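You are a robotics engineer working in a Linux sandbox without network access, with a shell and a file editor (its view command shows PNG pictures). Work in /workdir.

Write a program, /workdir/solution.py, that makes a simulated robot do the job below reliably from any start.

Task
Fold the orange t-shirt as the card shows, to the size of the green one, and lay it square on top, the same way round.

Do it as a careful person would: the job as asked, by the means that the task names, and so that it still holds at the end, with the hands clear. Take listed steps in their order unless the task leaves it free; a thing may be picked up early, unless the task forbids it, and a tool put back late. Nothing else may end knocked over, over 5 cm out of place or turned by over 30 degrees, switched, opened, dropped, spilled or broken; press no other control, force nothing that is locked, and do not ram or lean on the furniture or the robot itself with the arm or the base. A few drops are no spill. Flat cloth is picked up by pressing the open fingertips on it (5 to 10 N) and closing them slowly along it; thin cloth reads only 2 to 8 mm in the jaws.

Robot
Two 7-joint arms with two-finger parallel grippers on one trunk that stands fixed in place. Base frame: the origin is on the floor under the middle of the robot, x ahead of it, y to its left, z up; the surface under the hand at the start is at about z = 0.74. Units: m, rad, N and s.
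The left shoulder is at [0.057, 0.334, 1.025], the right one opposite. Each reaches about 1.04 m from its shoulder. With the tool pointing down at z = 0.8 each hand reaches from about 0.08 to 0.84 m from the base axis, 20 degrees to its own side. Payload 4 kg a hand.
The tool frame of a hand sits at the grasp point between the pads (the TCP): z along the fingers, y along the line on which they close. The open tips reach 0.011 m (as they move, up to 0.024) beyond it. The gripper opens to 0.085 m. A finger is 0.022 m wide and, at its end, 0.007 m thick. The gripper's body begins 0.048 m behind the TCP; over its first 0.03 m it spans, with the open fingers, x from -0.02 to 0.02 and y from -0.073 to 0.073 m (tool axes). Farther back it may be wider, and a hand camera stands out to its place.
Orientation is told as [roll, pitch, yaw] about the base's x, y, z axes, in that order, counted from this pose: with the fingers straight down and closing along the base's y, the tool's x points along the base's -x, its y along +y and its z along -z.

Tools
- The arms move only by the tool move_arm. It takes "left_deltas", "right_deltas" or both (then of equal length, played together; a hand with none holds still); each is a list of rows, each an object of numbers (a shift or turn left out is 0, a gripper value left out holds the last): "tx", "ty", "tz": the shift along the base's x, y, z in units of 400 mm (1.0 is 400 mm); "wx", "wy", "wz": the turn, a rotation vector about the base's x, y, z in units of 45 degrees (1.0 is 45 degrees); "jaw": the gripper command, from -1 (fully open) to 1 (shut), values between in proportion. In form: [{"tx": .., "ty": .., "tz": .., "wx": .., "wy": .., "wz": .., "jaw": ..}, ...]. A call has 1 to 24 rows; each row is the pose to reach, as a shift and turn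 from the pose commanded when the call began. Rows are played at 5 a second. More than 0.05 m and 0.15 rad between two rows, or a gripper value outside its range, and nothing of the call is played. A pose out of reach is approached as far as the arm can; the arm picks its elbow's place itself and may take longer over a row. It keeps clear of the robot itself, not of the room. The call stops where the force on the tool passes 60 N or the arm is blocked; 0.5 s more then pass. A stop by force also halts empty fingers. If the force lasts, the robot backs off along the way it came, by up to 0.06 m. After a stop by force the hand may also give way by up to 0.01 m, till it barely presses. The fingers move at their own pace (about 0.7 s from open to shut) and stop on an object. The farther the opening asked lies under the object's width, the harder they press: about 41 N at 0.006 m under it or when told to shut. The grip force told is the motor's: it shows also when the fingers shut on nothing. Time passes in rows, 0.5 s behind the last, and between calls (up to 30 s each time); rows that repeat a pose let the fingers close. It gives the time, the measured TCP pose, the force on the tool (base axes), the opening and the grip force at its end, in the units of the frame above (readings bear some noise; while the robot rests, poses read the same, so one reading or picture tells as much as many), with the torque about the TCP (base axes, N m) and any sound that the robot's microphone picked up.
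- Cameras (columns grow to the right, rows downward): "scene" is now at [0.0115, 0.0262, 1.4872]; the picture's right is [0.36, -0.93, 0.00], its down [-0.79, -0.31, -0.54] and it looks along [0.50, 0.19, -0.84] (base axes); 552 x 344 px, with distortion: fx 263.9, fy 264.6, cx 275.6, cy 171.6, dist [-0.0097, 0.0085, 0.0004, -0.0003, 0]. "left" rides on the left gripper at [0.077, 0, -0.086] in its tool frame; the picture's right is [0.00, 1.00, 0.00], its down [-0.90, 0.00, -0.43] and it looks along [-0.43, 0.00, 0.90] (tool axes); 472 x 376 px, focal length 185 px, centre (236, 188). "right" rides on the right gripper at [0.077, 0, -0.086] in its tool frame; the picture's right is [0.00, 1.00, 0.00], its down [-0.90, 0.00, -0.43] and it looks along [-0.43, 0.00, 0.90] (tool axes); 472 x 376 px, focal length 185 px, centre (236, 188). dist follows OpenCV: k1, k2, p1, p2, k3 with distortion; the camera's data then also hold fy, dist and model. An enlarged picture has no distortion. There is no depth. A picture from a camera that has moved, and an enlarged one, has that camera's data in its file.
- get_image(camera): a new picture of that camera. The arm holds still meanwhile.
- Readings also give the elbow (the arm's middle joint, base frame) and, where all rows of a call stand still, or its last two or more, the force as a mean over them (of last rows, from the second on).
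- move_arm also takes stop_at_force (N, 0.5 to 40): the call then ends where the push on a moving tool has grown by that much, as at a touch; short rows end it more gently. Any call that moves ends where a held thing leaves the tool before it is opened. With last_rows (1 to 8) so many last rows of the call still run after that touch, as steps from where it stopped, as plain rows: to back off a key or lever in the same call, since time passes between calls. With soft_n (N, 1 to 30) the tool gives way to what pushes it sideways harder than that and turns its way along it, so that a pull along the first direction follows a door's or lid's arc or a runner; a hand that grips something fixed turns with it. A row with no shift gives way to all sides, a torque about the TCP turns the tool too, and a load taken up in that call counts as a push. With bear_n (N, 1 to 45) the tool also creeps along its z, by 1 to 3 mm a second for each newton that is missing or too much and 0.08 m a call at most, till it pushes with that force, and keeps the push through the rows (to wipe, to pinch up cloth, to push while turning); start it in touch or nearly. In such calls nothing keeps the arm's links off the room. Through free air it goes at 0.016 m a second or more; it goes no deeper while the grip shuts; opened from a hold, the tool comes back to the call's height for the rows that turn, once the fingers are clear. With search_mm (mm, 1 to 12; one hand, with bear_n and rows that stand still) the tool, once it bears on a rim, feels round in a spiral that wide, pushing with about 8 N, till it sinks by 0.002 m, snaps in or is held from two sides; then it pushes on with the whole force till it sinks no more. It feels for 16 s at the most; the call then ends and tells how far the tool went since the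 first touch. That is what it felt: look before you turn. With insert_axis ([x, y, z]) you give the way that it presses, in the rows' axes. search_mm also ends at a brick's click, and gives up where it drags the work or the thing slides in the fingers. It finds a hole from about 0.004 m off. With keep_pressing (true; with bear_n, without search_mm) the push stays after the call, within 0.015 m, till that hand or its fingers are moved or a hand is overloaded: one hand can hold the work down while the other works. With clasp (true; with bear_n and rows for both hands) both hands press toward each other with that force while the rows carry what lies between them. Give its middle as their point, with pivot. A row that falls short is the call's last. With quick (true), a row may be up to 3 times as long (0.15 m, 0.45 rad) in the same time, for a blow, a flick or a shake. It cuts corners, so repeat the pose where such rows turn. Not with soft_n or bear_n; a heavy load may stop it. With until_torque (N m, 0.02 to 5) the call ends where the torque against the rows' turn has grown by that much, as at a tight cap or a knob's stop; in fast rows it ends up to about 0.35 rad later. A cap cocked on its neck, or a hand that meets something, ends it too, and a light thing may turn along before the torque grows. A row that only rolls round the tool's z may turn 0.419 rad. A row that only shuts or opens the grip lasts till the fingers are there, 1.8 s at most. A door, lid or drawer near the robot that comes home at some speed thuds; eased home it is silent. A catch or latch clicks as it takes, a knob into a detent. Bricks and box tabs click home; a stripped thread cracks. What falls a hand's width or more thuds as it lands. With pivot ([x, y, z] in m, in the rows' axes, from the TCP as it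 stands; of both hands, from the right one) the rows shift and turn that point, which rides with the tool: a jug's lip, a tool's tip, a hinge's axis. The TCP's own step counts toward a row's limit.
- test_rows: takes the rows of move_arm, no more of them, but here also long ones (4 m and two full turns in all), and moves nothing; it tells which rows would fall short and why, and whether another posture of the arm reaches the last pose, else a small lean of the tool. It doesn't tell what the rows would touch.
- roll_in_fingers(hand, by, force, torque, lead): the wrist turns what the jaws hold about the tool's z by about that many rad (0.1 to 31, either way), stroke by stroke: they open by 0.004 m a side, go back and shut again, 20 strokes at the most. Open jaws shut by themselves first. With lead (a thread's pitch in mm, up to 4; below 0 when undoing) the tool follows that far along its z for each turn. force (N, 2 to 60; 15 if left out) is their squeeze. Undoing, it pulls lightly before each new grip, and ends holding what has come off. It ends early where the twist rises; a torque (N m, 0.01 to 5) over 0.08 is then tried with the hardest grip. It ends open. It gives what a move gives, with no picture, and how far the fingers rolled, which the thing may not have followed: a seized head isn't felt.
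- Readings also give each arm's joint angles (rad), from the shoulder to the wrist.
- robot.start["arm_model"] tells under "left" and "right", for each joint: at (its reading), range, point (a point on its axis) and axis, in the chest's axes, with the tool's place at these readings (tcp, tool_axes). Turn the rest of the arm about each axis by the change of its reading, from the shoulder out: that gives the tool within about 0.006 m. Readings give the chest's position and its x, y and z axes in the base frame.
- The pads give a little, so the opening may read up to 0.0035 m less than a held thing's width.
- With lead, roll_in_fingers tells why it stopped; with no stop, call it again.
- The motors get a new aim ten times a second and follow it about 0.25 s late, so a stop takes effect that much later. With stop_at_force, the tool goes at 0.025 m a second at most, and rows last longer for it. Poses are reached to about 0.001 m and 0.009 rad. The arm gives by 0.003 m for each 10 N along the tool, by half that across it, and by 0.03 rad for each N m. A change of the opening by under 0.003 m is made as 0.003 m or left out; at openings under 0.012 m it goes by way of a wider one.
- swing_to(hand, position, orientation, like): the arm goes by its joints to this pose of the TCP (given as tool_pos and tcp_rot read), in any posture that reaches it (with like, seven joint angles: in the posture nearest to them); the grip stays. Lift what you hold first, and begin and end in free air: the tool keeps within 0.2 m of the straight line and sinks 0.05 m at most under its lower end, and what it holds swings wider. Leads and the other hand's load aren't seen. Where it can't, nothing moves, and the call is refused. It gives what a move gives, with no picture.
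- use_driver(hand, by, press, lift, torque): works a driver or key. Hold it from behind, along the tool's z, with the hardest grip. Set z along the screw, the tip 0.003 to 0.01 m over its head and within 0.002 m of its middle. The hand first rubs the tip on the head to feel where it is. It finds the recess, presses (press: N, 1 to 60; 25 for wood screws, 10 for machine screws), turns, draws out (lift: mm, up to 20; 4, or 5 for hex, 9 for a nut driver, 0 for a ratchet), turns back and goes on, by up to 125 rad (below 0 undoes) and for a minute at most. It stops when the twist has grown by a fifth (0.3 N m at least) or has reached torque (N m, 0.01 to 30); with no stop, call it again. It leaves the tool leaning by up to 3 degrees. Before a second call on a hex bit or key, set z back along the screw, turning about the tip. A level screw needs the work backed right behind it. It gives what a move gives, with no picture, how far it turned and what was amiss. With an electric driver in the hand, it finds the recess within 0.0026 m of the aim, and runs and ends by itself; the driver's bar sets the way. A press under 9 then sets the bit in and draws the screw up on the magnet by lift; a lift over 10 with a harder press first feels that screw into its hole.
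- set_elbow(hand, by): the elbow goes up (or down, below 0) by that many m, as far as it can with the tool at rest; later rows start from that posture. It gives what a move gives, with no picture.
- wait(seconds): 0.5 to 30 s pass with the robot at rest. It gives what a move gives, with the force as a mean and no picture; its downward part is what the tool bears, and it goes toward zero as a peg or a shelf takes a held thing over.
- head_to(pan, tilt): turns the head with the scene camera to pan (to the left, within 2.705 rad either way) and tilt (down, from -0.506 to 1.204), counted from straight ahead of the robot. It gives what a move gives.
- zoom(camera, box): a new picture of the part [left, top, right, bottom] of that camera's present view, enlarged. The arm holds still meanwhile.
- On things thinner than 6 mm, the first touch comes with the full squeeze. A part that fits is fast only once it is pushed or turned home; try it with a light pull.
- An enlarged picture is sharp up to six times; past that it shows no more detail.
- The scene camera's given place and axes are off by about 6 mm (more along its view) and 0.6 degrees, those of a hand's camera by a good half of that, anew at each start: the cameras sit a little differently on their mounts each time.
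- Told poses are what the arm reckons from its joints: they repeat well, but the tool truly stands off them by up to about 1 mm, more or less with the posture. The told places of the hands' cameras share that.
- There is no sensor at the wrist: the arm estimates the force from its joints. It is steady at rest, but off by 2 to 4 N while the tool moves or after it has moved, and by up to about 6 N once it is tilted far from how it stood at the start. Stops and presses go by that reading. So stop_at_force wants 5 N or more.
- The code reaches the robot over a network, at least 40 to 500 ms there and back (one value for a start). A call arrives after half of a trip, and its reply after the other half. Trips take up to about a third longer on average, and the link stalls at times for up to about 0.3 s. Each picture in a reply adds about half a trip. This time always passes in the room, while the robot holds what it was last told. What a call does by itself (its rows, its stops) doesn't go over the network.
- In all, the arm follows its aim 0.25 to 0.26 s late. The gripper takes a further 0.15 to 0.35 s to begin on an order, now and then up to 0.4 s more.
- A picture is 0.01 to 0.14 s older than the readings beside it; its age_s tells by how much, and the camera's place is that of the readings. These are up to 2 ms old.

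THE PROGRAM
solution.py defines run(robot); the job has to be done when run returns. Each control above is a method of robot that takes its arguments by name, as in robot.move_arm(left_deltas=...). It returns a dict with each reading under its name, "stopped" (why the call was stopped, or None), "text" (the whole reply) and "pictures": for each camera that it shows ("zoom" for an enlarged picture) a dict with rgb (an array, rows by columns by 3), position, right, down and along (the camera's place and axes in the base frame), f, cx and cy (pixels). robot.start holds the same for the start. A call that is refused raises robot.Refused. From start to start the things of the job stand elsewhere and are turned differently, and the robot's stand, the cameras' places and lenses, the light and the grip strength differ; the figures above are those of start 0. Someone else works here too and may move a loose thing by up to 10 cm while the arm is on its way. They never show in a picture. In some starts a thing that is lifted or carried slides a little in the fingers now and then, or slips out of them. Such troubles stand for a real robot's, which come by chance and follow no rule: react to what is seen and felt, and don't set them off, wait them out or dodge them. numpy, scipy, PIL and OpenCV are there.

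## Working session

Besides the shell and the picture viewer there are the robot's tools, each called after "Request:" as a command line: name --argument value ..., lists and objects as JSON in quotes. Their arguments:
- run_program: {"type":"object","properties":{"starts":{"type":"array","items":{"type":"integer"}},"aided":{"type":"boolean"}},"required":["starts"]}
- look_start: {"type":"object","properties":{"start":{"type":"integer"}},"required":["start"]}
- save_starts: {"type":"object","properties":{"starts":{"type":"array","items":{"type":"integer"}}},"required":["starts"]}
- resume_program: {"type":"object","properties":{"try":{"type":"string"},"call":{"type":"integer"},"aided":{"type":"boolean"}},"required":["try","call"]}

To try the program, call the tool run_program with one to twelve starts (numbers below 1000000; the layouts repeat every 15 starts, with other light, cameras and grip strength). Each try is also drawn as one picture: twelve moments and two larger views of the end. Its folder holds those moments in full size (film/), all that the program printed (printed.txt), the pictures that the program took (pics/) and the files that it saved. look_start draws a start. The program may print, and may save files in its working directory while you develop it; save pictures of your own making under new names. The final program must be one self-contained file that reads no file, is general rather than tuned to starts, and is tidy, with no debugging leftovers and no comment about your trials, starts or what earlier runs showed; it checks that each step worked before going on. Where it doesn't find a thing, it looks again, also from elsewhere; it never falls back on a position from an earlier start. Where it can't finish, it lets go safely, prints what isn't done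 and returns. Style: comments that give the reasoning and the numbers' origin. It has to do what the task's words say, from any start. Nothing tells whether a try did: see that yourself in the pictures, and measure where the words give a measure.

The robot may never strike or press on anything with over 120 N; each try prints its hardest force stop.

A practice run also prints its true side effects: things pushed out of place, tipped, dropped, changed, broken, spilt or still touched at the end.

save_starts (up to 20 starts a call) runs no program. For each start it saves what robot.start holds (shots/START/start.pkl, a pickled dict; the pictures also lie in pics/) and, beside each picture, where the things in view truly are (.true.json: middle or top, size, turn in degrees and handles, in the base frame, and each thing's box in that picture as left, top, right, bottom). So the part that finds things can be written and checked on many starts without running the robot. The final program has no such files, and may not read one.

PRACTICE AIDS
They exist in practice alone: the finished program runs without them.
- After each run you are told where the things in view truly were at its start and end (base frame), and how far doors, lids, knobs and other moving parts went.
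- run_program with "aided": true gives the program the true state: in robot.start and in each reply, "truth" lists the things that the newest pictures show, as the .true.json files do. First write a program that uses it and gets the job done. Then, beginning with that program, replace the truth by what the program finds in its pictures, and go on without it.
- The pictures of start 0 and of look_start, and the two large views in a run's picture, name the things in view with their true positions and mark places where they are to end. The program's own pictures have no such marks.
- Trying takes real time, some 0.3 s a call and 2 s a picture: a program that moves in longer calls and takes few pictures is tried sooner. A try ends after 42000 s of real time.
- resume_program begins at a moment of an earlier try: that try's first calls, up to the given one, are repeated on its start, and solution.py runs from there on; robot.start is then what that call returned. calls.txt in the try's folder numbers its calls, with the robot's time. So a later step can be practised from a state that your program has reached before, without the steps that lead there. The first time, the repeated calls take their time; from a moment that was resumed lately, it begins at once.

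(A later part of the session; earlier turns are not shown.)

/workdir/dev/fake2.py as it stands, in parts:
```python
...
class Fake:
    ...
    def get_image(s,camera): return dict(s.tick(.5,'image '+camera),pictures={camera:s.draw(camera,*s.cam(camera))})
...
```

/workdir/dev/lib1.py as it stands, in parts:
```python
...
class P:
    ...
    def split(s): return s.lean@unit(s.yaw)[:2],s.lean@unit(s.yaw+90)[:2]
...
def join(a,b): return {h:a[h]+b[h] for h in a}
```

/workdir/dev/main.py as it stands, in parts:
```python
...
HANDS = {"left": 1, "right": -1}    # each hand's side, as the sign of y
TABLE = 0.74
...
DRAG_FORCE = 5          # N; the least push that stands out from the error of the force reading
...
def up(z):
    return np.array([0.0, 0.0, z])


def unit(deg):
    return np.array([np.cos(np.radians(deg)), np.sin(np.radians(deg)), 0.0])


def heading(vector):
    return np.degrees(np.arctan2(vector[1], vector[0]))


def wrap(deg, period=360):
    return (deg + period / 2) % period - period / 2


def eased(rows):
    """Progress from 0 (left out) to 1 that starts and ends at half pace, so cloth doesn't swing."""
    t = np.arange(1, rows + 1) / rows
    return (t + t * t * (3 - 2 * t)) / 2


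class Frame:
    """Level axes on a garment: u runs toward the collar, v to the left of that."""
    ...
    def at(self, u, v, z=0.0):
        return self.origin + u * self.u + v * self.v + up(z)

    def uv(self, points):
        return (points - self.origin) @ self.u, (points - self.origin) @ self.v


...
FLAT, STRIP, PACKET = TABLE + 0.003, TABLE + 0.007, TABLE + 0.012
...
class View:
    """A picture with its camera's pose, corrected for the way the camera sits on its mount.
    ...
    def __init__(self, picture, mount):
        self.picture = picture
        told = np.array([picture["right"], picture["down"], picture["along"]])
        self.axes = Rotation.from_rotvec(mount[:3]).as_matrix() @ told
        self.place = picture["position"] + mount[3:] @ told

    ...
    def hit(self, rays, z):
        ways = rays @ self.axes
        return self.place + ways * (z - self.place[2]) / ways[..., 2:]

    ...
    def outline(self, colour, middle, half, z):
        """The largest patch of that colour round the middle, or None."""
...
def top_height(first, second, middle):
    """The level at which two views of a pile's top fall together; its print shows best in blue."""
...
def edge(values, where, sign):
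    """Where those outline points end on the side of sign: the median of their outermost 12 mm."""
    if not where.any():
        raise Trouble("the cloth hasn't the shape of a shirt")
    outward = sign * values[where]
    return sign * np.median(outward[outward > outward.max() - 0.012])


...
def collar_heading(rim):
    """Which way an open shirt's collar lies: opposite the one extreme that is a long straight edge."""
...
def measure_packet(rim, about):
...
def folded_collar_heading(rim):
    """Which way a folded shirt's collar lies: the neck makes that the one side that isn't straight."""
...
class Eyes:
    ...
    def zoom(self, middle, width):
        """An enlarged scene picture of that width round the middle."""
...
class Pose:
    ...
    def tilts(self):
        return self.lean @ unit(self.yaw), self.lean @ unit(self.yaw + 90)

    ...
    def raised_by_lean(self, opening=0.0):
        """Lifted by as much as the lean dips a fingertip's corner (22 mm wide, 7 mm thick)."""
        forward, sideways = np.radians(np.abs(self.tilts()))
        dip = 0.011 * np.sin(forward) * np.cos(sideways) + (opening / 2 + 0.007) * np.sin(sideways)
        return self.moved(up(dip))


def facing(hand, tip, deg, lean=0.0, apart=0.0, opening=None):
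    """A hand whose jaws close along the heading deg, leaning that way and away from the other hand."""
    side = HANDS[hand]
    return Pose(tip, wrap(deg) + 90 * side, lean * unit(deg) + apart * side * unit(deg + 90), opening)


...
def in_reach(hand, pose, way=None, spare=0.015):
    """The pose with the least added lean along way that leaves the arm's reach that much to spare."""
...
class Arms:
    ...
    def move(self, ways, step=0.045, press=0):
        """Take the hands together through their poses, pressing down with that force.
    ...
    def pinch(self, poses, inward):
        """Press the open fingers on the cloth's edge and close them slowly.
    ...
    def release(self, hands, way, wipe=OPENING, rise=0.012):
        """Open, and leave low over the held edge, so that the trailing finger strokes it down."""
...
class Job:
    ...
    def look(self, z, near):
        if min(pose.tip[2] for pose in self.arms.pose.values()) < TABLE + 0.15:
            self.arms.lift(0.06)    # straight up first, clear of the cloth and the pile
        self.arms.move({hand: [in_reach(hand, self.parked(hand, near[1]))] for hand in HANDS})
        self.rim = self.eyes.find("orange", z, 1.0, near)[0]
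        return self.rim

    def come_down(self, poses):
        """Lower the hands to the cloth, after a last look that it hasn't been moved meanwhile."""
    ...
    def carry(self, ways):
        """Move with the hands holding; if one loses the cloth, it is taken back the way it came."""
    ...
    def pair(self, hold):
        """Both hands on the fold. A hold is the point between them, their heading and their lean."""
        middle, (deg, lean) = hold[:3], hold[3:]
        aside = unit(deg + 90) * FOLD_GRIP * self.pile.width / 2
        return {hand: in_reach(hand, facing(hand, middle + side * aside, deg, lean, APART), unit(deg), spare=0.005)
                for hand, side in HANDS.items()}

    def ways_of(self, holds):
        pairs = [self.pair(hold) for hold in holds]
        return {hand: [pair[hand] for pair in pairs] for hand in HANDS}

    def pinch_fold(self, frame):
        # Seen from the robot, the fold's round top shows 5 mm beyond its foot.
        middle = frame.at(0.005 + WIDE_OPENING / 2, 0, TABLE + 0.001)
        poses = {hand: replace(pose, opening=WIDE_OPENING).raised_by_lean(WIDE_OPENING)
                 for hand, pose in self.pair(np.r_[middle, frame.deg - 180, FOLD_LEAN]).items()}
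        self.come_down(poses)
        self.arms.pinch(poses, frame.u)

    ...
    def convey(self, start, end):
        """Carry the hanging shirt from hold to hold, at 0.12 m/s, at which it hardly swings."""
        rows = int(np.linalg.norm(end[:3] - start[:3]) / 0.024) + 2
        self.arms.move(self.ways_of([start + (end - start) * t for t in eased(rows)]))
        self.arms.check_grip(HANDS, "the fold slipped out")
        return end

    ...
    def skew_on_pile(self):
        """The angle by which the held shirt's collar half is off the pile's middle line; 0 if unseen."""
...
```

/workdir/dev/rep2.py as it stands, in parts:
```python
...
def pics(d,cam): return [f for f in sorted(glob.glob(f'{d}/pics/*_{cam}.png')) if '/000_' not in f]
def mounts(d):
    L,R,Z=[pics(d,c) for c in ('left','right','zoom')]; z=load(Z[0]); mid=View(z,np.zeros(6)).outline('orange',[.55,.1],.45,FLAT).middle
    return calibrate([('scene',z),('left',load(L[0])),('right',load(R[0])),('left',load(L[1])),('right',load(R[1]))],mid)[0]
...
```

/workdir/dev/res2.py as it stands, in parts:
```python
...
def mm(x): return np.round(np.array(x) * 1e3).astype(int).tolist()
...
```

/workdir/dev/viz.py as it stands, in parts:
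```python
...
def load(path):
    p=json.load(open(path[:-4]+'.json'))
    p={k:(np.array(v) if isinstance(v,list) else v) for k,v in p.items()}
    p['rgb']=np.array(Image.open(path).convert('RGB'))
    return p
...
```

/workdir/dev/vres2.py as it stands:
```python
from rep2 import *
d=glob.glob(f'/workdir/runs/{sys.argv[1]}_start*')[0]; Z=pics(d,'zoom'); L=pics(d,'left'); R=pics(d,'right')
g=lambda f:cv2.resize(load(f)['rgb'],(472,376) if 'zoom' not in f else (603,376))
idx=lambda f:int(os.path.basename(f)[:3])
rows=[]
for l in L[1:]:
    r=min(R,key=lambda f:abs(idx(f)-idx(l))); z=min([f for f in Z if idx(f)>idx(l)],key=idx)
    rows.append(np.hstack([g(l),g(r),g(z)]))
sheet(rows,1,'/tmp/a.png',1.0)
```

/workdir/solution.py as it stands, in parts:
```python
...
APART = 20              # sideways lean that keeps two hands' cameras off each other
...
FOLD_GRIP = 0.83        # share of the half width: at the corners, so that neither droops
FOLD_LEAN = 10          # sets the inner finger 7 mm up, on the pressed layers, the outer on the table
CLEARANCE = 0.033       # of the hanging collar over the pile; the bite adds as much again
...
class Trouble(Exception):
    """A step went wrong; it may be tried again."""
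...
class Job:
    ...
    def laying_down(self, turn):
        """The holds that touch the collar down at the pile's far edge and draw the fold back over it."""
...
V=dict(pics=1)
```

View /tmp/a.png

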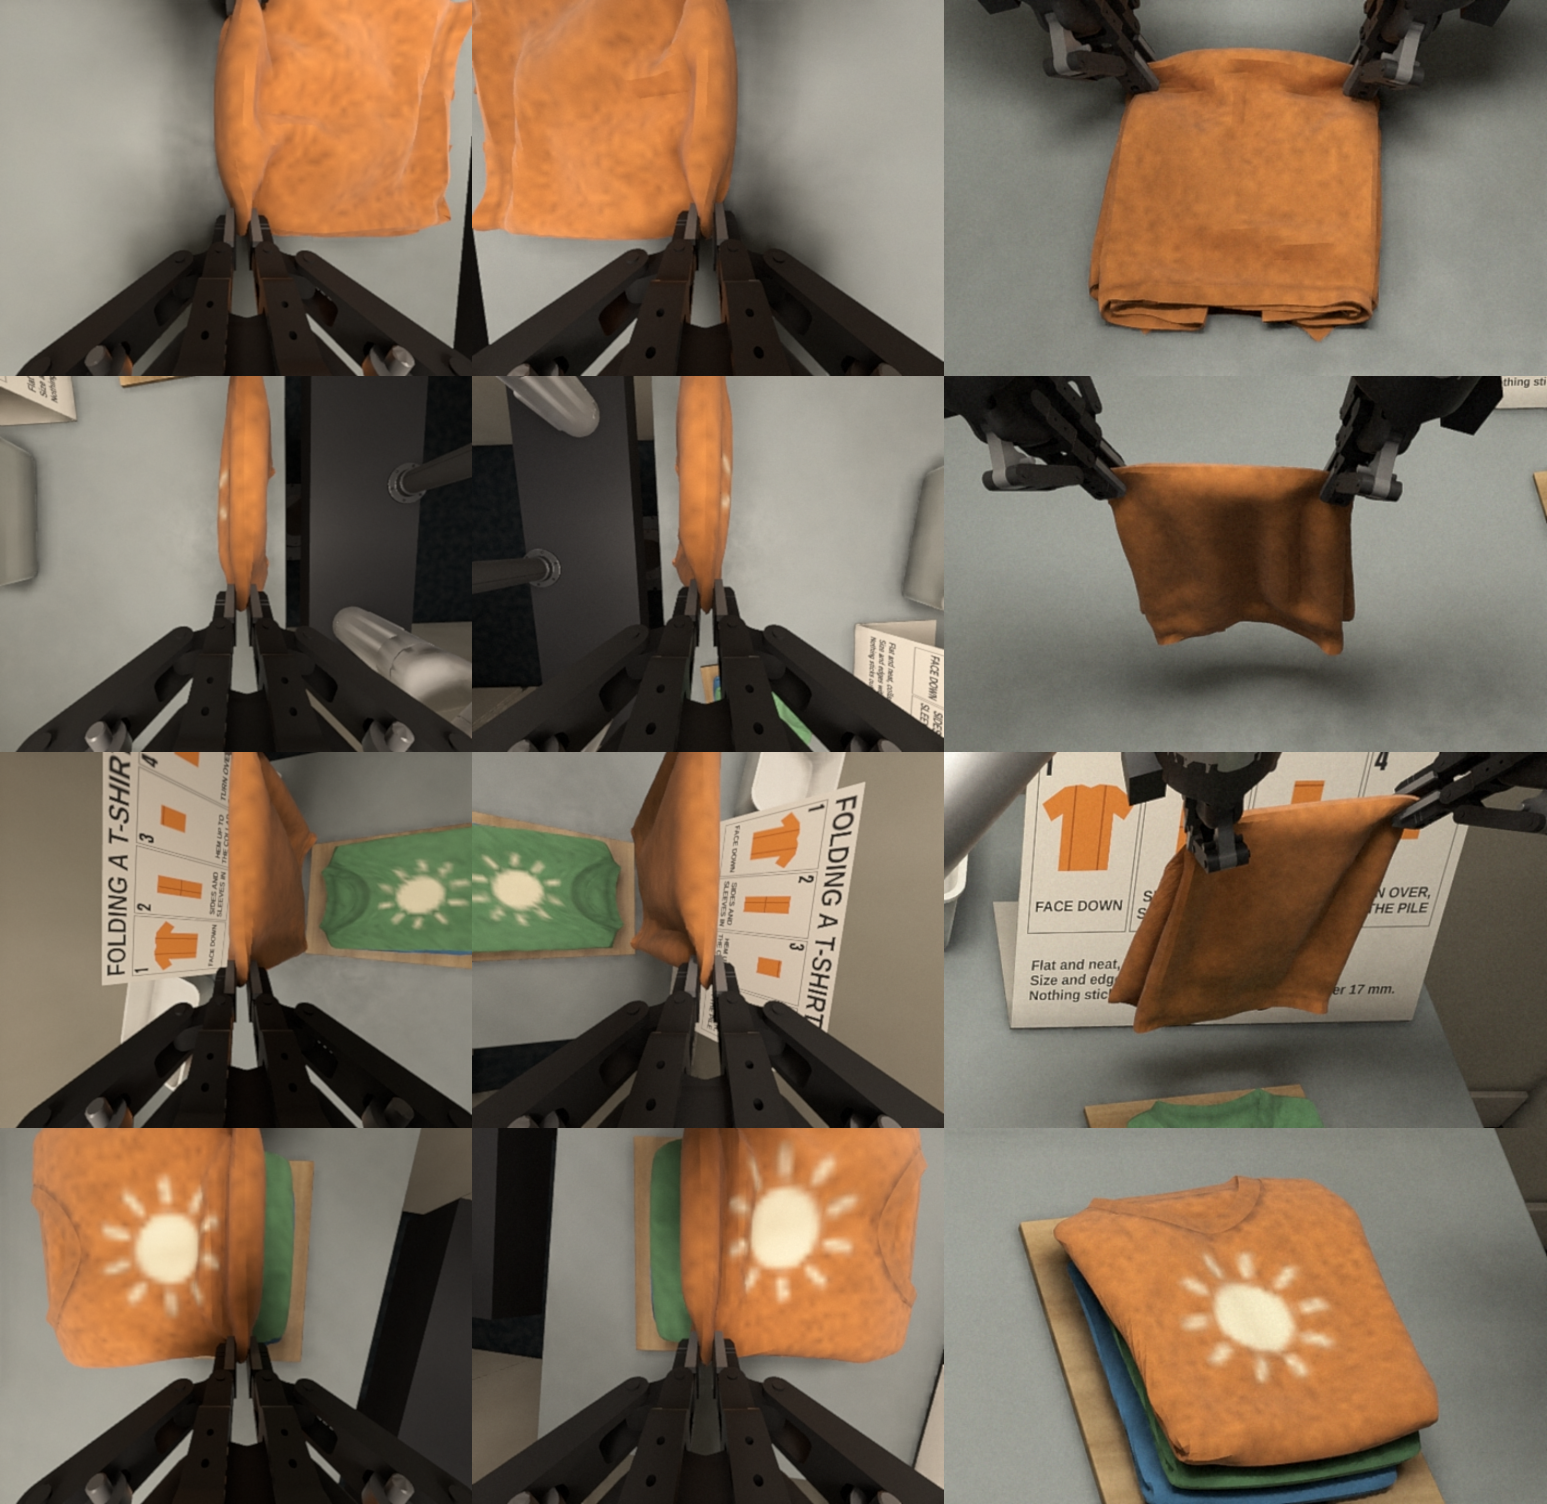

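```bash
cd /workdir/dev; cat > ord.py <<'E'
from rep2 import *
for pre in sys.argv[1:]:
  for row in open(f'truth_{pre}.txt').read().strip().split('\n'):
    n,*t=row.split(); d=f'/workdir/runs/{pre}_start{n}'; M=mounts(d)
    v=View(load(pics(d,'zoom')[0]),M['scene']); rim=v.outline('orange',[.55,.1],.45,FLAT)
    P=[]
    for f in pics(d,'zoom'):
        v=View(load(f),M['scene']); r=v.outline('orange',[.55,.1],.35,STRIP)
        if r is not None and r.whole and abs(v.hit(np.array([0,0,1.]),STRIP)[1]-r.middle[1])<.12 and np.ptp(r.points[:,1])<.23: P.append((v,r,measure_packet(r,180)))
    _,r,s=[p for p in P if p[2].length>.4][-1]; v,_,_=[p for p in P if p[2].length<.26][-1]; r2=v.outline('orange',[.4,.1],.3,PACKET); k=measure_packet(r2,180)
    def widths(r,F,us):
        u,w=F.uv(r.points); return mm([np.ptp(w[np.abs(u-a)<.005]) for a in us])
    F=Frame(list(map(float,t[:2])),float(t[2])+90); e=View(load(pics(d,'right')[-1]),M['right']).outline('orange',F.origin,0.22,0.803); pk=measure_packet(e,F.deg)
    calls=open(d+'/calls.txt').read().split('\n'); nl=sum(int(os.path.basename(f)[:3])>int(os.path.basename(pics(d,'left')[-1])[:3])-9 for f in pics(d,'left'))
    print(n,'collar %4.0f'%wrap(collar_heading(rim)),'pile',t[2],'strip',widths(r,s.frame,[.02,.11,.2,.3,.39]),'packet',mm(k.length),widths(r2,k.frame,[.025,.1,.17]),'end',mm(pk.length),widths(e,pk.frame,[.025,.1,.17]),'lays',nl)
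E
python ord.py 019 011
```

```text
615334 collar   94 pile -112 strip [167, 169, 169, 171, 172] packet 226 [171, 172, 172] end 234 [173, 178, 192] lays 1
254107 collar   90 pile -96 strip [169, 171, 172, 174, 175] packet 222 [178, 181, 179] end 231 [175, 179, 196] lays 2
732206 collar   90 pile -96 strip [170, 172, 172, 174, 174] packet 226 [172, 177, 179] end 225 [173, 189, 207] lays 2
355441 collar  -95 pile -106 strip [167, 169, 169, 172, 172] packet 223 [172, 177, 175] end 229 [174, 176, 191] lays 2
784697 collar  -89 pile -106 strip [168, 170, 169, 171, 172] packet 224 [171, 171, 172] end 223 [176, 181, 195] lays 2
681738 collar  -96 pile -63 strip [167, 168, 169, 168, 169] packet 224 [169, 170, 172] end 222 [174, 175, 184] lays 1
830245 collar  -96 pile -118 strip [168, 171, 173, 175, 174] packet 224 [174, 178, 177] end 224 [174, 187, 200] lays 1
730349 collar  -94 pile -72 strip [169, 169, 169, 171, 171] packet 228 [170, 172, 173] end 224 [175, 174, 185] lays 2
643965 collar   95 pile -72 strip [169, 171, 172, 175, 177] packet 224 [173, 177, 178] end 227 [179, 178, 188] lays 1
524046 collar   96 pile -93 strip [169, 171, 172, 176, 175] packet 223 [175, 177, 177] end 229 [178, 184, 189] lays 1
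31512 collar   94 pile -82 strip [170, 174, 177, 180, 184] packet 223 [177, 183, 184] end 232 [186, 194, 197] lays 1
829108 collar   90 pile -103 strip [169, 172, 172, 175, 176] packet 225 [172, 176, 176] end 236 [171, 185, 204] lays 2
1000 collar  -96 pile -118 strip [167, 170, 171, 171, 172] packet 220 [170, 174, 175] end 226 [172, 177, 194] lays 2
1002 collar   94 pile -82 strip [173, 173, 173, 175, 177] packet 224 [176, 177, 179] end 226 [179, 188, 197] lays 1
1003 collar   90 pile -103 strip [167, 170, 171, 174, 176] packet 227 [172, 175, 176] end 222 [171, 184, 190] lays 2
1004 collar  -95 pile -72 strip [171, 171, 170, 172, 175] packet 224 [172, 173, 176] end 225 [175, 190, 204] lays 2
1005 collar   95 pile -72 strip [170, 174, 175, 175, 176] packet 224 [174, 177, 177] end 234 [177, 184, 198] lays 2
1006 collar  -94 pile -106 strip [165, 167, 170, 171, 175] packet 222 [170, 173, 176] end 222 [168, 181, 189] lays 2
1007 collar  -88 pile -106 strip [169, 172, 173, 175, 176] packet 226 [175, 176, 175] end 232 [175, 198, 208] lays 1
1008 collar  -96 pile -63 strip [166, 169, 170, 172, 172] packet 224 [173, 175, 177] end 227 [171, 178, 193] lays 2
1010 collar   90 pile -101 strip [173, 172, 172, 175, 173] packet 227 [172, 174, 177] end 224 [174, 188, 195] lays 1
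1011 collar   96 pile -93 strip [167, 170, 171, 175, 177] packet 224 [173, 177, 178] end 229 [177, 187, 202] lays 2
1013 collar   93 pile -77 strip [167, 173, 174, 174, 177] packet 225 [174, 177, 177] end 228 [181, 188, 199] lays 2
1014 collar   96 pile -93 strip [168, 170, 172, 174, 174] packet 224 [172, 174, 174] end 225 [173, 176, 193] lays 2
```

```bash
cd /workdir/dev; cat > col2.py <<'E'

# ======================= experiment: hold by the collar end =======================
C_OPEN = 0.045; C_GRIP = 0.072; C_LEAN = -10; C_OFF = 0.003; C_SLIDE = 0.09
C_BEYOND = 0.03; C_INSIDE = 0.06; C_HEIGHT = 0.045; C_END_LEAN = 0; C_CLEAR = 0.03; C_WIPE = 0.05; C_RISE = -0.008; C_APART = 20
def _pair(self, hold):
    middle, (deg, lean) = hold[:3], hold[3:]
    aside = unit(deg + 90) * C_GRIP
    return {hand: in_reach(hand, facing(hand, middle + side * aside, deg, lean, C_APART), unit(deg), spare=0.005)
            for hand, side in HANDS.items()}
def _turn_over(self):
    A = self.arms
    rim = self.look(PACKET, self.rim.middle); packet = measure_packet(rim, self.collar); F = packet.frame; deg = wrap(F.deg - 180)
    if C_SLIDE:
        ways = self.ways_of([np.r_[F.at(0.09 - C_SLIDE * t, 0, TABLE + 0.014), deg, 0] for t in (0, 0, 0, *eased(7))])
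        ways = {h: [replace(p, opening=0.0) for p in w] for h, w in ways.items()}
        self.come_down({h: w[0] for h, w in ways.items()}); A.move(ways, press=DRAG_FORCE)
        rim = self.look(PACKET, self.rim.middle - F.u * C_SLIDE); packet = measure_packet(rim, self.collar); F = packet.frame; deg = wrap(F.deg - 180)
    low = self.eyes.zoom(rim.middle, 0.5).outline('orange', rim.middle, 0.2, FLAT)
    u, v = F.uv(low.points)
    ends = [u[np.abs(v - s * C_GRIP) < 0.011].max() for s in (1, -1)]
    print('packet', mm([packet.length, packet.width]), 'ends', mm(ends), 'tip', mm(u.max()))
    middle = F.at(max(ends) + C_OFF - C_OPEN / 2, 0, TABLE + 0.001)
    poses = {hand: replace(pose, opening=C_OPEN).raised_by_lean(C_OPEN) for hand, pose in self.pair(np.r_[middle, deg, C_LEAN]).items()}
    print({h: np.round(p.tilts(), 1).tolist() for h, p in poses.items()})
    self.come_down(poses); A.pinch(poses, -F.u); self.pinch_fold(F)
    start = np.mean([pose.tip for pose in A.pose.values()], axis=0)
    P = self.pile; height = self.pile_top - TABLE + P.length + C_CLEAR
    holds = [np.r_[start - F.u * P.length / 2 * (1 - np.cos(t * np.pi / 2)) + up(height * np.sin(t * np.pi / 2)), deg, C_LEAN * (1 - t)] for t in eased(18)]
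    self.carry(self.ways_of(holds))
    line = Frame(P.frame.at(P.length - C_INSIDE, 0), P.frame.deg)
    run = -(P.length + C_BEYOND - C_INSIDE)
    high, lowz = self.pile_top + P.length + C_CLEAR, self.pile_top + C_HEIGHT
    ready = high - 0.04
    lay = [np.r_[line.at(run, 0, high + (ready - high) * t), line.deg, 0] for t in (0, *eased(4))]
    for t in eased(18):
        bow = 0.3 * t * (1 - t)
        lay.append(np.r_[line.at(run * (1 - t - bow), 0, lowz + (ready - lowz) * (1 - t + bow)), line.deg, C_END_LEAN * t])
    self.convey(holds[-1], lay[0]); A.move(self.ways_of(lay[1:]))
    print({h: np.round(p.tilts(), 1).tolist() for h, p in A.pose.items()})
    self.skew_on_pile()
    A.release(HANDS, P.frame.u, wipe=C_WIPE, rise=C_RISE)
Job.pair = _pair; Job.turn_over = _turn_over; Job.pinch_fold = lambda self, F: None
E
cat > mkres2.py <<'E'
import sys,os,pickle,base64
from rep2 import *
pre,n,V,*extra=sys.argv[1:]; d=f'/workdir/runs/{pre}_start{n}'; c=f'/tmp/state_{pre}_{n}.pkl'
if not os.path.exists(c):
    M=mounts(d); above=View(load(pics(d,'right')[2]),M['right']); scene=View(load(pics(d,'zoom')[3]),M['scene'])
    mid=above.outline('green',[.45,-.3],.3,.78).middle; top=top_height(scene,above,mid); rim=above.outline('green',mid,.2,top-.006); P=measure_packet(rim,folded_collar_heading(rim))
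    pickle.dump(dict(mounts=M,frame=(P.frame.origin,P.frame.deg),size=(P.length,P.width),top=top),open(c,'wb')); print(top,P.frame.origin,P.frame.deg,P.length,P.width)
open('/workdir/solution.py','w').write(''.join(open(f).read() for f in ['main.py',*extra,'res2.py'])+f'\nSTATE={base64.b64encode(open(c,"rb").read())!r}\nV=dict({V})\n')
E
python mkres2.py 019 31512 "pics=1" col2.py; python -m py_compile ../solution.py
```

```text
(no output)
```

Request:
resume_program --try "019_start31512" --call 74 --aided true

```text
start 31512: the program ran to its end; ended at 227 s after 39 calls; force stops 0; side effects: none; picture: runs/021_start31512/film.png
truly, at the start (base frame, m): orange t-shirt middle [0.53, 0.116, 0.742], its own corners (two of the hem, then the upper outer ends) [[0.711, -0.104, 0.742], [0.379, -0.126, 0.742], [0.27, 0.214, 0.743], [0.774, 0.247, 0.743]], the middle of its top edge [0.516, 0.318, 0.742], 100% lying open; folded green t-shirt middle [0.455, -0.347, 0.78], turned -82.0 degrees; folded blue t-shirt middle [0.455, -0.338, 0.759], turned -84.0 degrees; pile board middle [0.452, -0.344, 0.744], turned -83.0 degrees
truly, at the end (base frame, m): orange t-shirt middle [0.419, -0.385, 0.806], its own corners (two of the hem, then the upper outer ends) [[0.542, -0.307, 0.805], [0.544, -0.356, 0.803], [0.369, -0.436, 0.816], [0.436, -0.392, 0.837]], the middle of its top edge [0.438, -0.478, 0.8], 31% lying open; folded green t-shirt middle [0.455, -0.347, 0.78], turned -82.0 degrees; folded blue t-shirt middle [0.455, -0.338, 0.759], turned -84.0 degrees; pile board middle [0.452, -0.344, 0.744], turned -83.0 degrees; folding card middle [0.777, -0.362, 0.873], turned -89.0 degrees
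{'pics': 1}
packet [225, 177] ends [215, 220] tip 221
{'left': [20.0, 10.0], 'right': [20.0, -10.0]}
{'left': [20.0, 0.0], 'right': [20.0, -0.0]}
skew -4.4 w [4.8, 4.8]
0.255 x 0.202 m on a pile of 0.221 x 0.182, edges within 0.051, 0.013 sticks out
end top 0.848 neck [-35, -127] hem [[92, 28], [87, -21]] mid [-41, -33] corners [[-100, -126], [98, -84], [92, 90], [-141, 9]]
```

```bash
cd /workdir/dev; python vres2.py 021; python -c "
import json,re
for l in open('../runs/021_start31512/log.txt'):
    t,j=l.split(' ',2)[1:]; j=json.loads(j); print(t,j['tips'],j['w']); print('   ',j['T'].get('orange t-shirt'))
"; cp main_019.py ../solution.py
```

```text
pinched {'left': [0.39542782050355346, 0.15510050119394792, 0.7475084225490635], 'right': [0.39199063721982996, 0.015680673953753548, 0.7477932157180536]} [0.0048, 0.007]
    {'name': 'orange t-shirt', 'centre': [0.473, 0.082, 0.752], 'corners': [[0.386, -0.005, 0.749], [0.559, -0.003, 0.755], [0.565, 0.162, 0.764], [0.373, 0.152, 0.741]], 'top_z': 0.782, 'own_corners': [[0.363, 0.117, 0.749], [0.371, 0.046, 0.75], [0.455, 0.122, 0.756], [0.45, 0.036, 0.755]], 'lies_open': 0.24, 'neck': [0.374, 0.089, 0.744]}
hung {'left': [0.5058467053815677, 0.15506569723913388, 1.0439690022737151], 'right': [0.5028417420610848, 0.01109705414126154, 1.0439690022737151]} [0.0048, 0.0048]
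    {'name': 'orange t-shirt', 'centre': [0.502, 0.048, 0.936], 'corners': [[0.469, -0.058, 0.877], [0.589, 0.009, 0.901], [0.504, 0.165, 1.031], [0.442, 0.078, 0.855]], 'top_z': 1.071, 'own_corners': [[0.478, 0.11, 1.041], [0.482, 0.036, 1.047], [0.452, 0.016, 0.907], [0.509, 0.043, 0.963]], 'lies_open': 0.15, 'neck': [0.496, -0.039, 0.954]}
conveyed {'left': [0.30354178981136215, -0.2956004818568938, 1.0363181831401567], 'right': [0.32608897927204494, -0.4378243344535102, 1.0363181831401567]} [0.0048, 0.0048]
    {'name': 'orange t-shirt', 'centre': [0.32, -0.401, 0.928], 'corners': [[0.319, -0.51, 0.865], [0.41, -0.427, 0.894], [0.302, -0.287, 1.033], [0.258, -0.386, 0.845]], 'top_z': 1.065, 'own_corners': [[0.284, -0.344, 1.034], [0.301, -0.415, 1.039], [0.281, -0.445, 0.893], [0.323, -0.404, 0.954]], 'lies_open': 0.14, 'neck': [0.334, -0.485, 0.946]}
```

View /tmp/a.png

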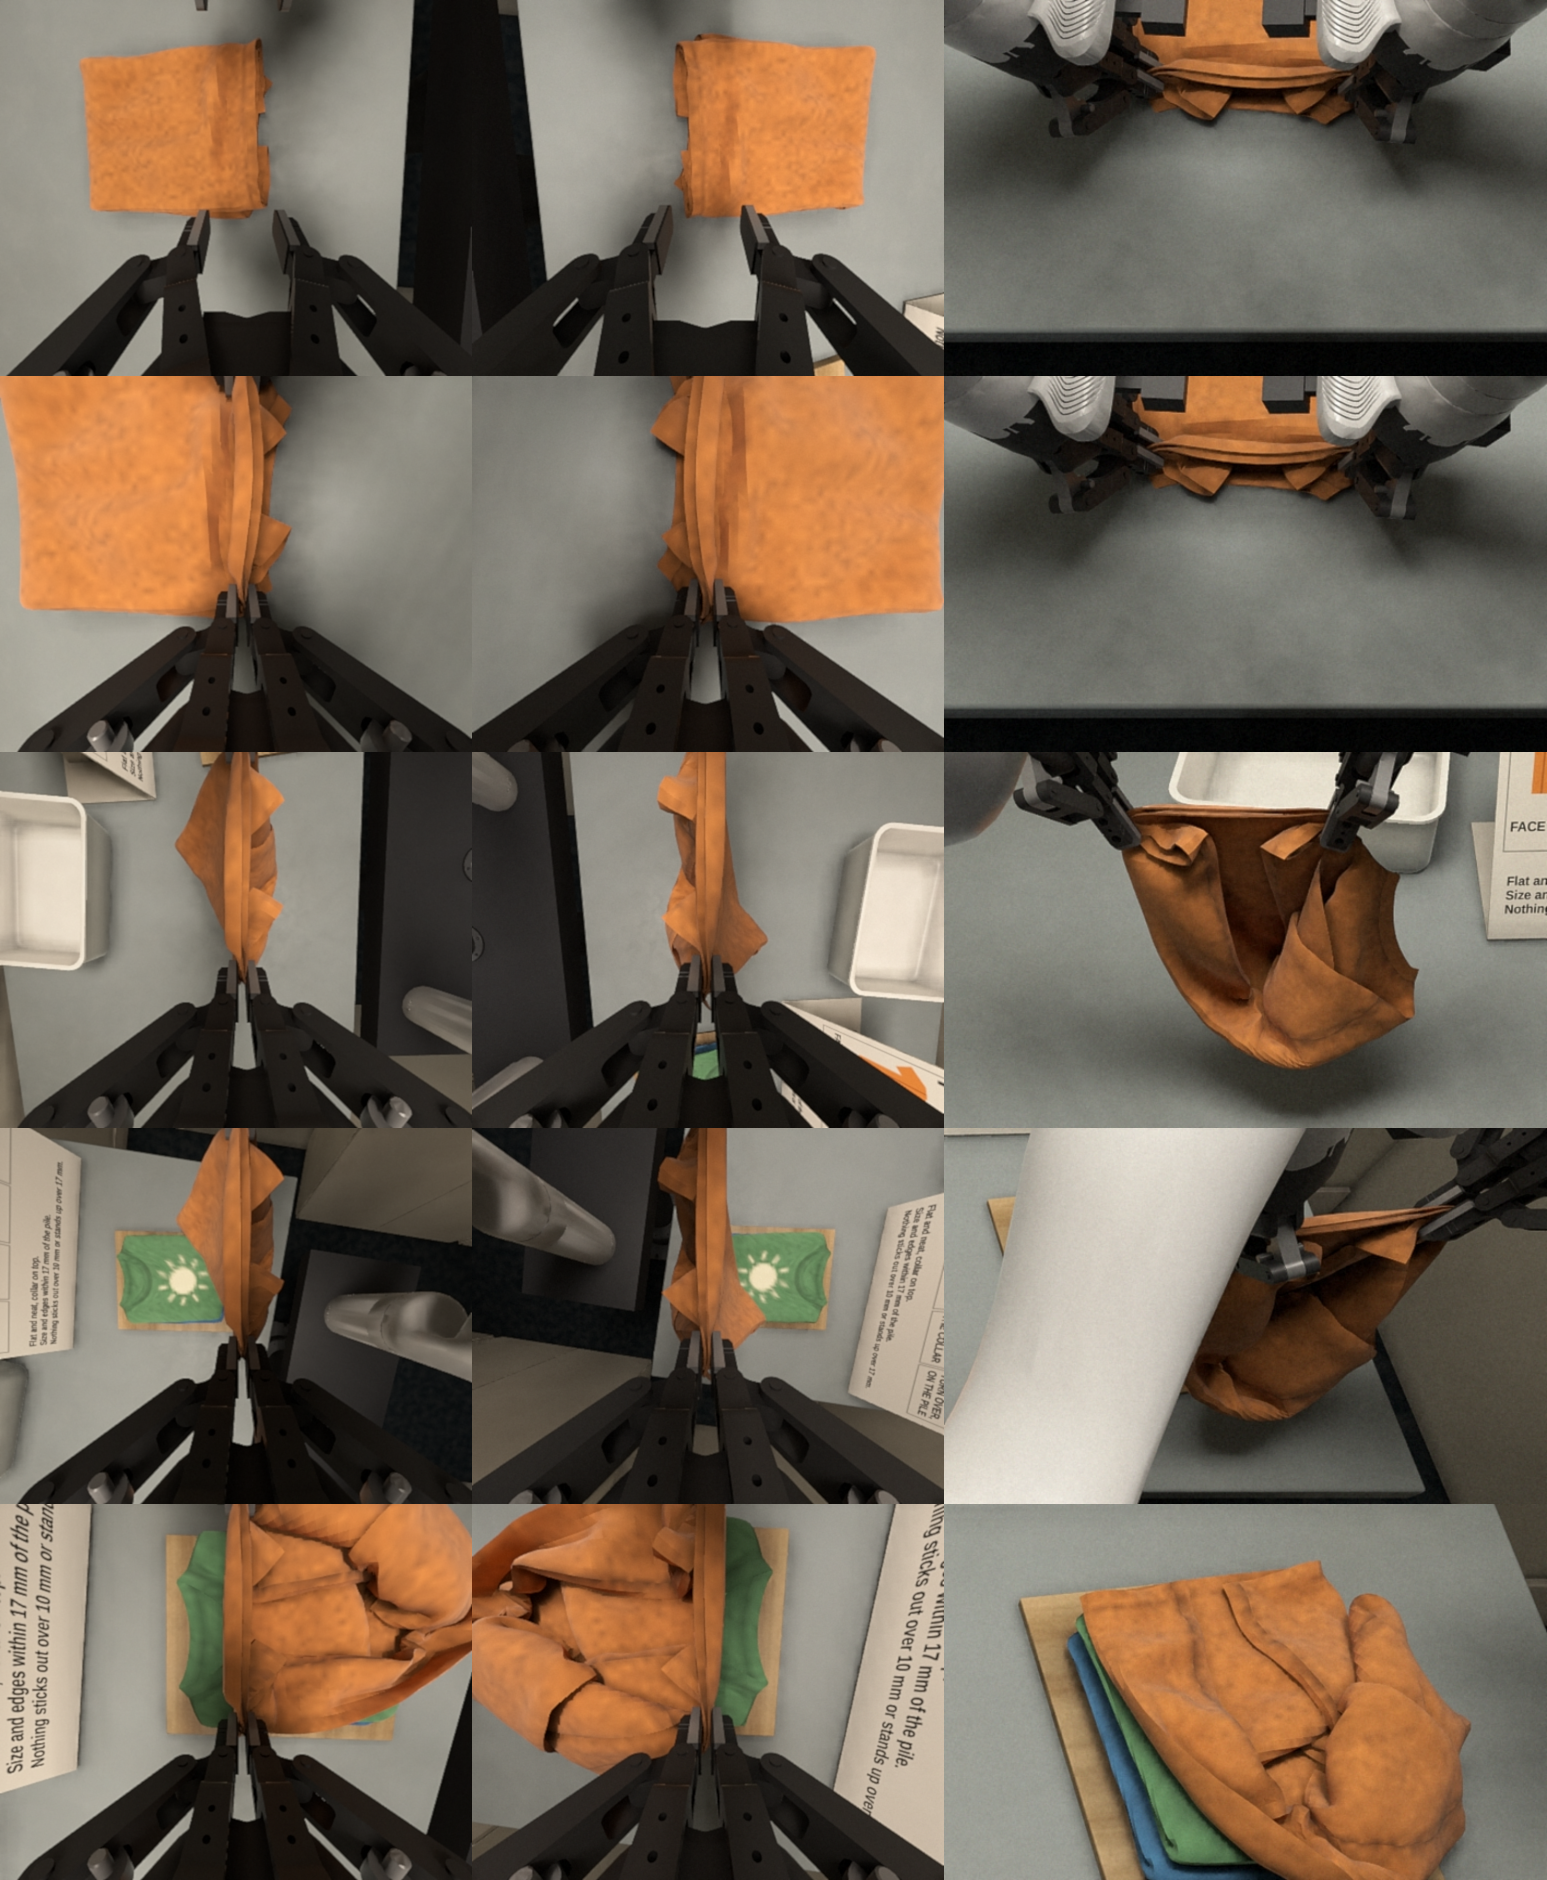

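```bash
cd /workdir/dev; cat > skw3.py <<'E'
from rep2 import *
idx=lambda f:int(os.path.basename(f)[:3])
for pre in sys.argv[1:]:
  for row in open(f'truth_{pre}.txt').read().strip().split('\n'):
    n,*t=row.split(); t=list(map(float,t)); d=f'/workdir/runs/{pre}_start{n}'; M=mounts(d); F=Frame(t[:2],t[2]+90); pile=Frame(F.at(-.111,0),F.deg)
    out=[]; pin=None
    for l in pics(d,'left')[::-1]:
        r=min(pics(d,'right'),key=lambda f:abs(idx(f)-idx(l))); V={'left':View(load(l),M['left']),'right':View(load(r),M['right'])}
        if V['left'].place[1]>-0.05:
            # the look before the fold pinch
            tips={}; ed={}; ends={}
            for h,v in V.items():
                ax=np.array([v.picture['right'],v.picture['down'],v.picture['along']]); T=np.array([[0,1,0],[-.9,0,-.43],[-.43,0,.9]]); T/=np.linalg.norm(T,axis=1,keepdims=True); R=ax.T@T
                tips[h]=v.picture['position']+R@np.array([-.077,0,.086+.024])
            G=Frame((tips['left']+tips['right'])/2,heading(tips['left']-tips['right'])-90)
            for h,v in V.items():
                rim=v.outline('orange',G.at(-.08,0),.2,PACKET); u,w=G.uv(rim.points[rim.clear]); s=HANDS[h]
                ed[h]=edge(w,(np.abs(u+.03)<.02)&(s*w>0),s); ends[h]=edge(u,np.abs(w-s*.055)<.015,1)
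            pin=f"grip off {mm(-(ed['left']+ed['right'])/2)} width {mm(ed['left']-ed['right'])} fold ends {mm(list(ends.values()))}"; break
        sides=[]; col=[]
        for h,s in HANDS.items():
            rim=V[h].outline('orange',pile.at(.083,0),.2,.799); u,v=pile.uv(rim.points[rim.clear]); sides.append(edge(v,(np.abs(u-.166)<.025)&(s*v>.045),s)); col.append(u[s*v>0].max())
        out.append(f'{mm(sides)} c{mm(np.mean(sides))} u{mm(col)}')
    print(n,'%4.0f'%F.deg,pin,'|',' ; '.join(out[::-1]))
E
python skw3.py 019 011
```

```text
615334  -22 grip off 0 width 170 fold ends [20, 19] | [95, -88] c3 u[210, 221]
254107   -6 grip off 0 width 177 fold ends [21, 18] | [104, -88] c8 u[212, 219] ; [98, -95] c2 u[220, 219]
732206   -6 grip off 2 width 177 fold ends [17, 19] | [104, -93] c5 u[224, 221] ; [100, -100] c0 u[230, 234]
355441  -16 grip off -1 width 176 fold ends [18, 18] | [104, -87] c8 u[206, 221] ; [94, -92] c1 u[215, 221]
784697  -16 grip off 1 width 174 fold ends [17, 21] | [89, -102] c-6 u[231, 226] ; [100, -91] c4 u[228, 237]
681738   27 grip off -1 width 171 fold ends [18, 19] | [96, -91] c3 u[218, 230]
830245  -28 grip off -1 width 176 fold ends [21, 20] | [100, -95] c2 u[239, 223]
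730349   18 grip off 0 width 173 fold ends [20, 20] | [100, -77] c11 u[223, 224] ; [93, -91] c1 u[225, 225]
643965   18 grip off 0 width 175 fold ends [19, 19] | [100, -90] c5 u[220, 226]
524046   -3 grip off 0 width 175 fold ends [19, 18] | [94, -91] c2 u[223, 230]
31512    8 grip off 1 width 178 fold ends [19, 19] | [103, -92] c6 u[218, 222]
829108  -13 grip off 1 width 175 fold ends [19, 22] | [95, -98] c-1 u[219, 223] ; [106, -93] c7 u[217, 227] ; [103, -96] c4 u[221, 229]
1000  -28 grip off 0 width 170 fold ends [17, 20] | [107, -76] c16 u[218, 201] ; [95, -91] c2 u[224, 193]
1002    8 grip off -1 width 177 fold ends [20, 23] | [97, -96] c1 u[208, 214]
1003  -13 grip off 1 width 175 fold ends [18, 22] | [101, -78] c12 u[210, 209] ; [95, -90] c2 u[219, 219]
1004   18 grip off 2 width 174 fold ends [20, 23] | [94, -100] c-3 u[215, 210] ; [109, -95] c7 u[216, 217]
1005   18 grip off 1 width 180 fold ends [17, 17] | [103, -92] c6 u[217, 222] ; [104, -93] c6 u[218, 218] ; [101, -96] c3 u[226, 218]
1006  -16 grip off 0 width 171 fold ends [20, 22] | [101, -85] c8 u[218, 214] ; [99, -90] c4 u[218, 214]
1007  -16 grip off 1 width 177 fold ends [18, 24] | [107, -97] c5 u[223, 217]
1008   27 grip off -1 width 174 fold ends [20, 21] | [101, -80] c10 u[212, 215] ; [94, -92] c1 u[225, 210]
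1010  -11 grip off -1 width 172 fold ends [20, 23] | [97, -89] c4 u[210, 204]
1011   -3 grip off 3 width 175 fold ends [11, 17] | [105, -94] c6 u[213, 222] ; [102, -97] c3 u[210, 230]
1013   13 grip off 3 width 178 fold ends [18, 17] | [92, -97] c-3 u[210, 218] ; [96, -95] c0 u[204, 235]
1014   -3 grip off 2 width 172 fold ends [18, 21] | [101, -87] c7 u[212, 204] ; [97, -93] c2 u[215, 209]
```

```bash
cd /workdir/dev; cat > swg.py <<'E'

# ======================= experiment: the hanging shirt =======================
SPREAD = 0.0
def _pair(self, hold):
    middle, (deg, lean) = hold[:3], hold[3:]
    aside = unit(deg + 90) * (FOLD_GRIP * self.pile.width / 2 + SPREAD)
    return {hand: in_reach(hand, facing(hand, middle + side * aside, deg, lean, APART), unit(deg), spare=0.005)
            for hand, side in HANDS.items()}
def smooth(rows):
    t = np.arange(1, rows + 1) / rows
    return t - np.sin(2 * np.pi * t) / (2 * np.pi)
def _turn_over(self):
    global SPREAD
    A = self.arms; robot = A.robot
    def watch(tag, n, pic=True):
        tips = [p.tip for p in A.pose.values()]; mid = np.mean(tips, 0); G = Frame(mid, heading(tips[0] - tips[1]) - 90)
        f = lambda P: mm(np.r_[np.array(G.uv(np.array(P))), P[2] - mid[2]])
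        print(tag, {h: np.round(p.tilts()).tolist() for h, p in A.pose.items()})
        for i in range(n):
            r = robot.get_image(camera='right'); o = [t for t in r['truth'] if t['name'].startswith('orange')][0]
            print('  %.1f' % r['time'], 'neck', f(o['neck']), 'hem', *map(f, o['own_corners'][:2]), 'slv', *map(f, o['own_corners'][2:]))
        if pic: self.eyes.zoom(mid - up(0.11), 0.5)
    def go(a, b, rows): A.move(self.ways_of([a + (b - a) * t for t in smooth(rows)])); return b
    rim = self.look(PACKET, self.rim.middle); packet = measure_packet(rim, self.collar)
    self.pinch_fold(packet.frame); watch('pinched', 1, False)
    frame = packet.frame; start = np.mean([pose.tip for pose in A.pose.values()], axis=0)
    height = self.pile_top - TABLE + self.pile.length + CLEARANCE
    holds = [np.r_[start + frame.u * self.pile.length / 2 * (1 - np.cos(t * np.pi / 2)) + up(height * np.sin(t * np.pi / 2)), wrap(frame.deg - 180), FOLD_LEAN * (1 - t)] for t in smooth(24)]
    self.carry(self.ways_of(holds)); watch('hung', 5)
    a = holds[-1]
    for s in (0.004, -0.004, 0.0):
        SPREAD = s; go(a, a, 4); watch('spread %g' % s, 1)
    b = go(a, a + [0.1, 0, 0, 0, -25], 12); watch('lean', 3)
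    above = self.laying_down(0)[0]
    go(b, above, 24); watch('gentle', 5)
    go(above, a, 24); watch('back', 2, False)
    self.convey(a, above); watch('old', 5)
    raise Trouble('end')
Job.pair = _pair; Job.turn_over = _turn_over
E
python mkres2.py 019 31512 "" swg.py; python -m py_compile ../solution.py
```

```text
(no output)
```

Request:
resume_program --try "019_start31512" --call 74 --aided true

```text
start 31512: the program crashed; ended at 178 s after 10 calls; force stops 0; side effects: ts tee is still touched; picture: runs/022_start31512/film.png
truly, at the start (base frame, m): orange t-shirt middle [0.53, 0.116, 0.742], its own corners (two of the hem, then the upper outer ends) [[0.711, -0.104, 0.742], [0.379, -0.126, 0.742], [0.27, 0.214, 0.743], [0.774, 0.247, 0.743]], the middle of its top edge [0.516, 0.318, 0.742], 100% lying open; folded green t-shirt middle [0.455, -0.347, 0.78], turned -82.0 degrees; folded blue t-shirt middle [0.455, -0.338, 0.759], turned -84.0 degrees; pile board middle [0.452, -0.344, 0.744], turned -83.0 degrees
truly, at the end (base frame, m): orange t-shirt middle [0.38, 0.085, 0.751], its own corners (two of the hem, then the upper outer ends) [[0.267, 0.107, 0.744], [0.271, 0.061, 0.747], [0.365, 0.124, 0.756], [0.361, 0.037, 0.755]], the middle of its top edge [0.278, 0.087, 0.742], 23% lying open; folded blue t-shirt middle [0.455, -0.338, 0.759], turned -84.0 degrees; pile board middle [0.452, -0.344, 0.744], turned -83.0 degrees; folded green t-shirt middle [0.455, -0.347, 0.78], turned -82.0 degrees
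{}
pinched {'left': [20.0, -10.0], 'right': [20.0, 10.0]}
Traceback (most recent call last):
  File "solution.py", line 1117, in run
    job.turn_over(); job.check_result()
    ~~~~~~~~~~~~~^^
  File "solution.py", line 1070, in _turn_over
    self.pinch_fold(packet.frame); watch('pinched', 1, False)
                                   ~~~~~^^^^^^^^^^^^^^^^^^^^^
  File "solution.py", line 1066, in watch
    print('  %.1f' % r['time'], 'neck', f(o['neck']), 'hem', *map(f, o['own_corners'][:2]), 'slv', *map(f, o['own_corners'][2:]))
                     ~^^^^^^^^
KeyError: 'time'
```

```bash
cd /workdir/dev; sed -i "s/print('  %.1f' % r\['time'\], /print('  ', r.get('time', ''), /; s/o = \[t for t in r\['truth'\] if t\['name'\].startswith('orange')\]\[0\]/o = next((t for t in r['truth'] if t['name'].startswith('orange')), None)\n            if o is None: continue/" swg.py; python mkres2.py 019 31512 "" swg.py; python -m py_compile ../solution.py; grep -n "o is None" -B2 -A2 swg.py
```

```text
19-        for i in range(n):
20-            r = robot.get_image(camera='right'); o = next((t for t in r['truth'] if t['name'].startswith('orange')), None)
21:            if o is None: continue
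22-            print('  ', r.get('time', ''), 'neck', f(o['neck']), 'hem', *map(f, o['own_corners'][:2]), 'slv', *map(f, o['own_corners'][2:]))
23-        if pic: self.eyes.zoom(mid - up(0.11), 0.5)
```

Request:
resume_program --try "019_start31512" --call 74 --aided true

```text
start 31512: the program ran to its end; ended at 232 s after 50 calls; force stops 0; side effects: ts tee is still touched; picture: runs/023_start31512/film.png
truly, at the start (base frame, m): orange t-shirt middle [0.53, 0.116, 0.742], its own corners (two of the hem, then the upper outer ends) [[0.711, -0.104, 0.742], [0.379, -0.126, 0.742], [0.27, 0.214, 0.743], [0.774, 0.247, 0.743]], the middle of its top edge [0.516, 0.318, 0.742], 100% lying open; folded green t-shirt middle [0.455, -0.347, 0.78], turned -82.0 degrees; folded blue t-shirt middle [0.455, -0.338, 0.759], turned -84.0 degrees; pile board middle [0.452, -0.344, 0.744], turned -83.0 degrees
truly, at the end (base frame, m): orange t-shirt middle [0.612, -0.323, 0.959], its own corners (two of the hem, then the upper outer ends) [[0.599, -0.289, 0.845], [0.619, -0.369, 0.857], [0.617, -0.281, 0.918], [0.623, -0.36, 0.916]], the middle of its top edge [0.63, -0.326, 0.847], 8% lying open; folding card middle [0.777, -0.362, 0.873], turned -89.0 degrees; folded green t-shirt middle [0.455, -0.347, 0.78], turned -82.0 degrees; folded blue t-shirt middle [0.455, -0.338, 0.759], turned -84.0 degrees; pile board middle [0.452, -0.344, 0.744], turned -83.0 degrees
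48, -179] slv [2, 38, -117] [-5, -45, -114]
    neck [4, -5, -191] hem [-18, 31, -189] [-17, -48, -178] slv [2, 38, -117] [-5, -45, -114]
    neck [4, -5, -191] hem [-18, 31, -189] [-17, -47, -178] slv [2, 38, -117] [-5, -45, -114]
    neck [4, -5, -191] hem [-18, 31, -189] [-17, -48, -178] slv [2, 38, -117] [-5, -45, -114]
spread 0.004 {'left': [20.0, 0.0], 'right': [20.0, -0.0]}
    neck [6, -5, -190] hem [-17, 32, -188] [-14, -49, -177] slv [3, 38, -116] [-3, -44, -112]
spread -0.004 {'left': [20.0, 0.0], 'right': [20.0, -0.0]}
    neck [6, -4, -190] hem [-14, 30, -188] [-16, -46, -176] slv [7, 40, -118] [-3, -43, -118]
spread 0 {'left': [20.0, 0.0], 'right': [20.0, -0.0]}
    neck [6, -3, -190] hem [-14, 32, -188] [-15, -46, -177] slv [7, 40, -117] [-2, -42, -118]
lean {'left': [20.0, 25.0], 'right': [20.0, -25.0]}
    neck [19, -7, -189] hem [-1, 30, -191] [1, -46, -179] slv [16, 38, -118] [8, -42, -119]
    neck [19, -7, -189] hem [-2, 30, -191] [1, -46, -179] slv [16, 38, -118] [8, -42, -119]
    neck [19, -7, -189] hem [-2, 30, -191] [1, -46, -179] slv [16, 39, -118] [8, -42, -119]
gentle {'left': [20.0, 25.0], 'right': [20.0, -25.0]}
    neck [19, -7, -191] hem [-4, 30, -192] [1, -46, -181] slv [15, 38, -119] [8, -41, -121]
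    neck [18, -7, -190] hem [-4, 29, -192] [1, -46, -181] slv [15, 37, -118] [8, -41, -121]
    neck [18, -7, -190] hem [-4, 29, -192] [1, -46, -181] slv [15, 37, -119] [8, -41, -121]
    neck [18, -7, -190] hem [-4, 29, -192] [1, -46, -181] slv [15, 37, -119] [8, -41, -121]
    neck [18, -7, -190] hem [-4, 30, -192] [1, -46, -181] slv [15, 37, -119] [8, -41, -121]
back {'left': [20.0, 0.0], 'right': [20.0, -0.0]}
    neck [7, -4, -193] hem [-17, 33, -189] [-14, -48, -179] slv [8, 39, -120] [-2, -40, -122]
    neck [7, -4, -193] hem [-18, 33, -189] [-15, -48, -179] slv [8, 39, -120] [-2, -40, -122]
old {'left': [20.0, 25.0], 'right': [20.0, -25.0]}
    neck [22, -9, -192] hem [-3, 32, -194] [6, -49, -181] slv [15, 36, -121] [10, -41, -123]
    neck [22, -8, -192] hem [-2, 32, -194] [5, -49, -181] slv [17, 37, -120] [9, -41, -123]
    neck [22, -9, -192] hem [-2, 32, -194] [5, -49, -181] slv [16, 37, -121] [9, -41, -123]
    neck [21, -9, -192] hem [-3, 32, -194] [5, -50, -182] slv [16, 37, -121] [9, -42, -123]
    neck [21, -9, -192] hem [-3, 32, -194] [4, -50, -182] slv [16, 37, -121] [9, -42, -123]
end
end top 1.064 neck [176, -4] hem [[151, 37], [159, -45]] mid [159, 2] corners [[124, -84], [177, -93], [169, 97], [127, 84]]
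```

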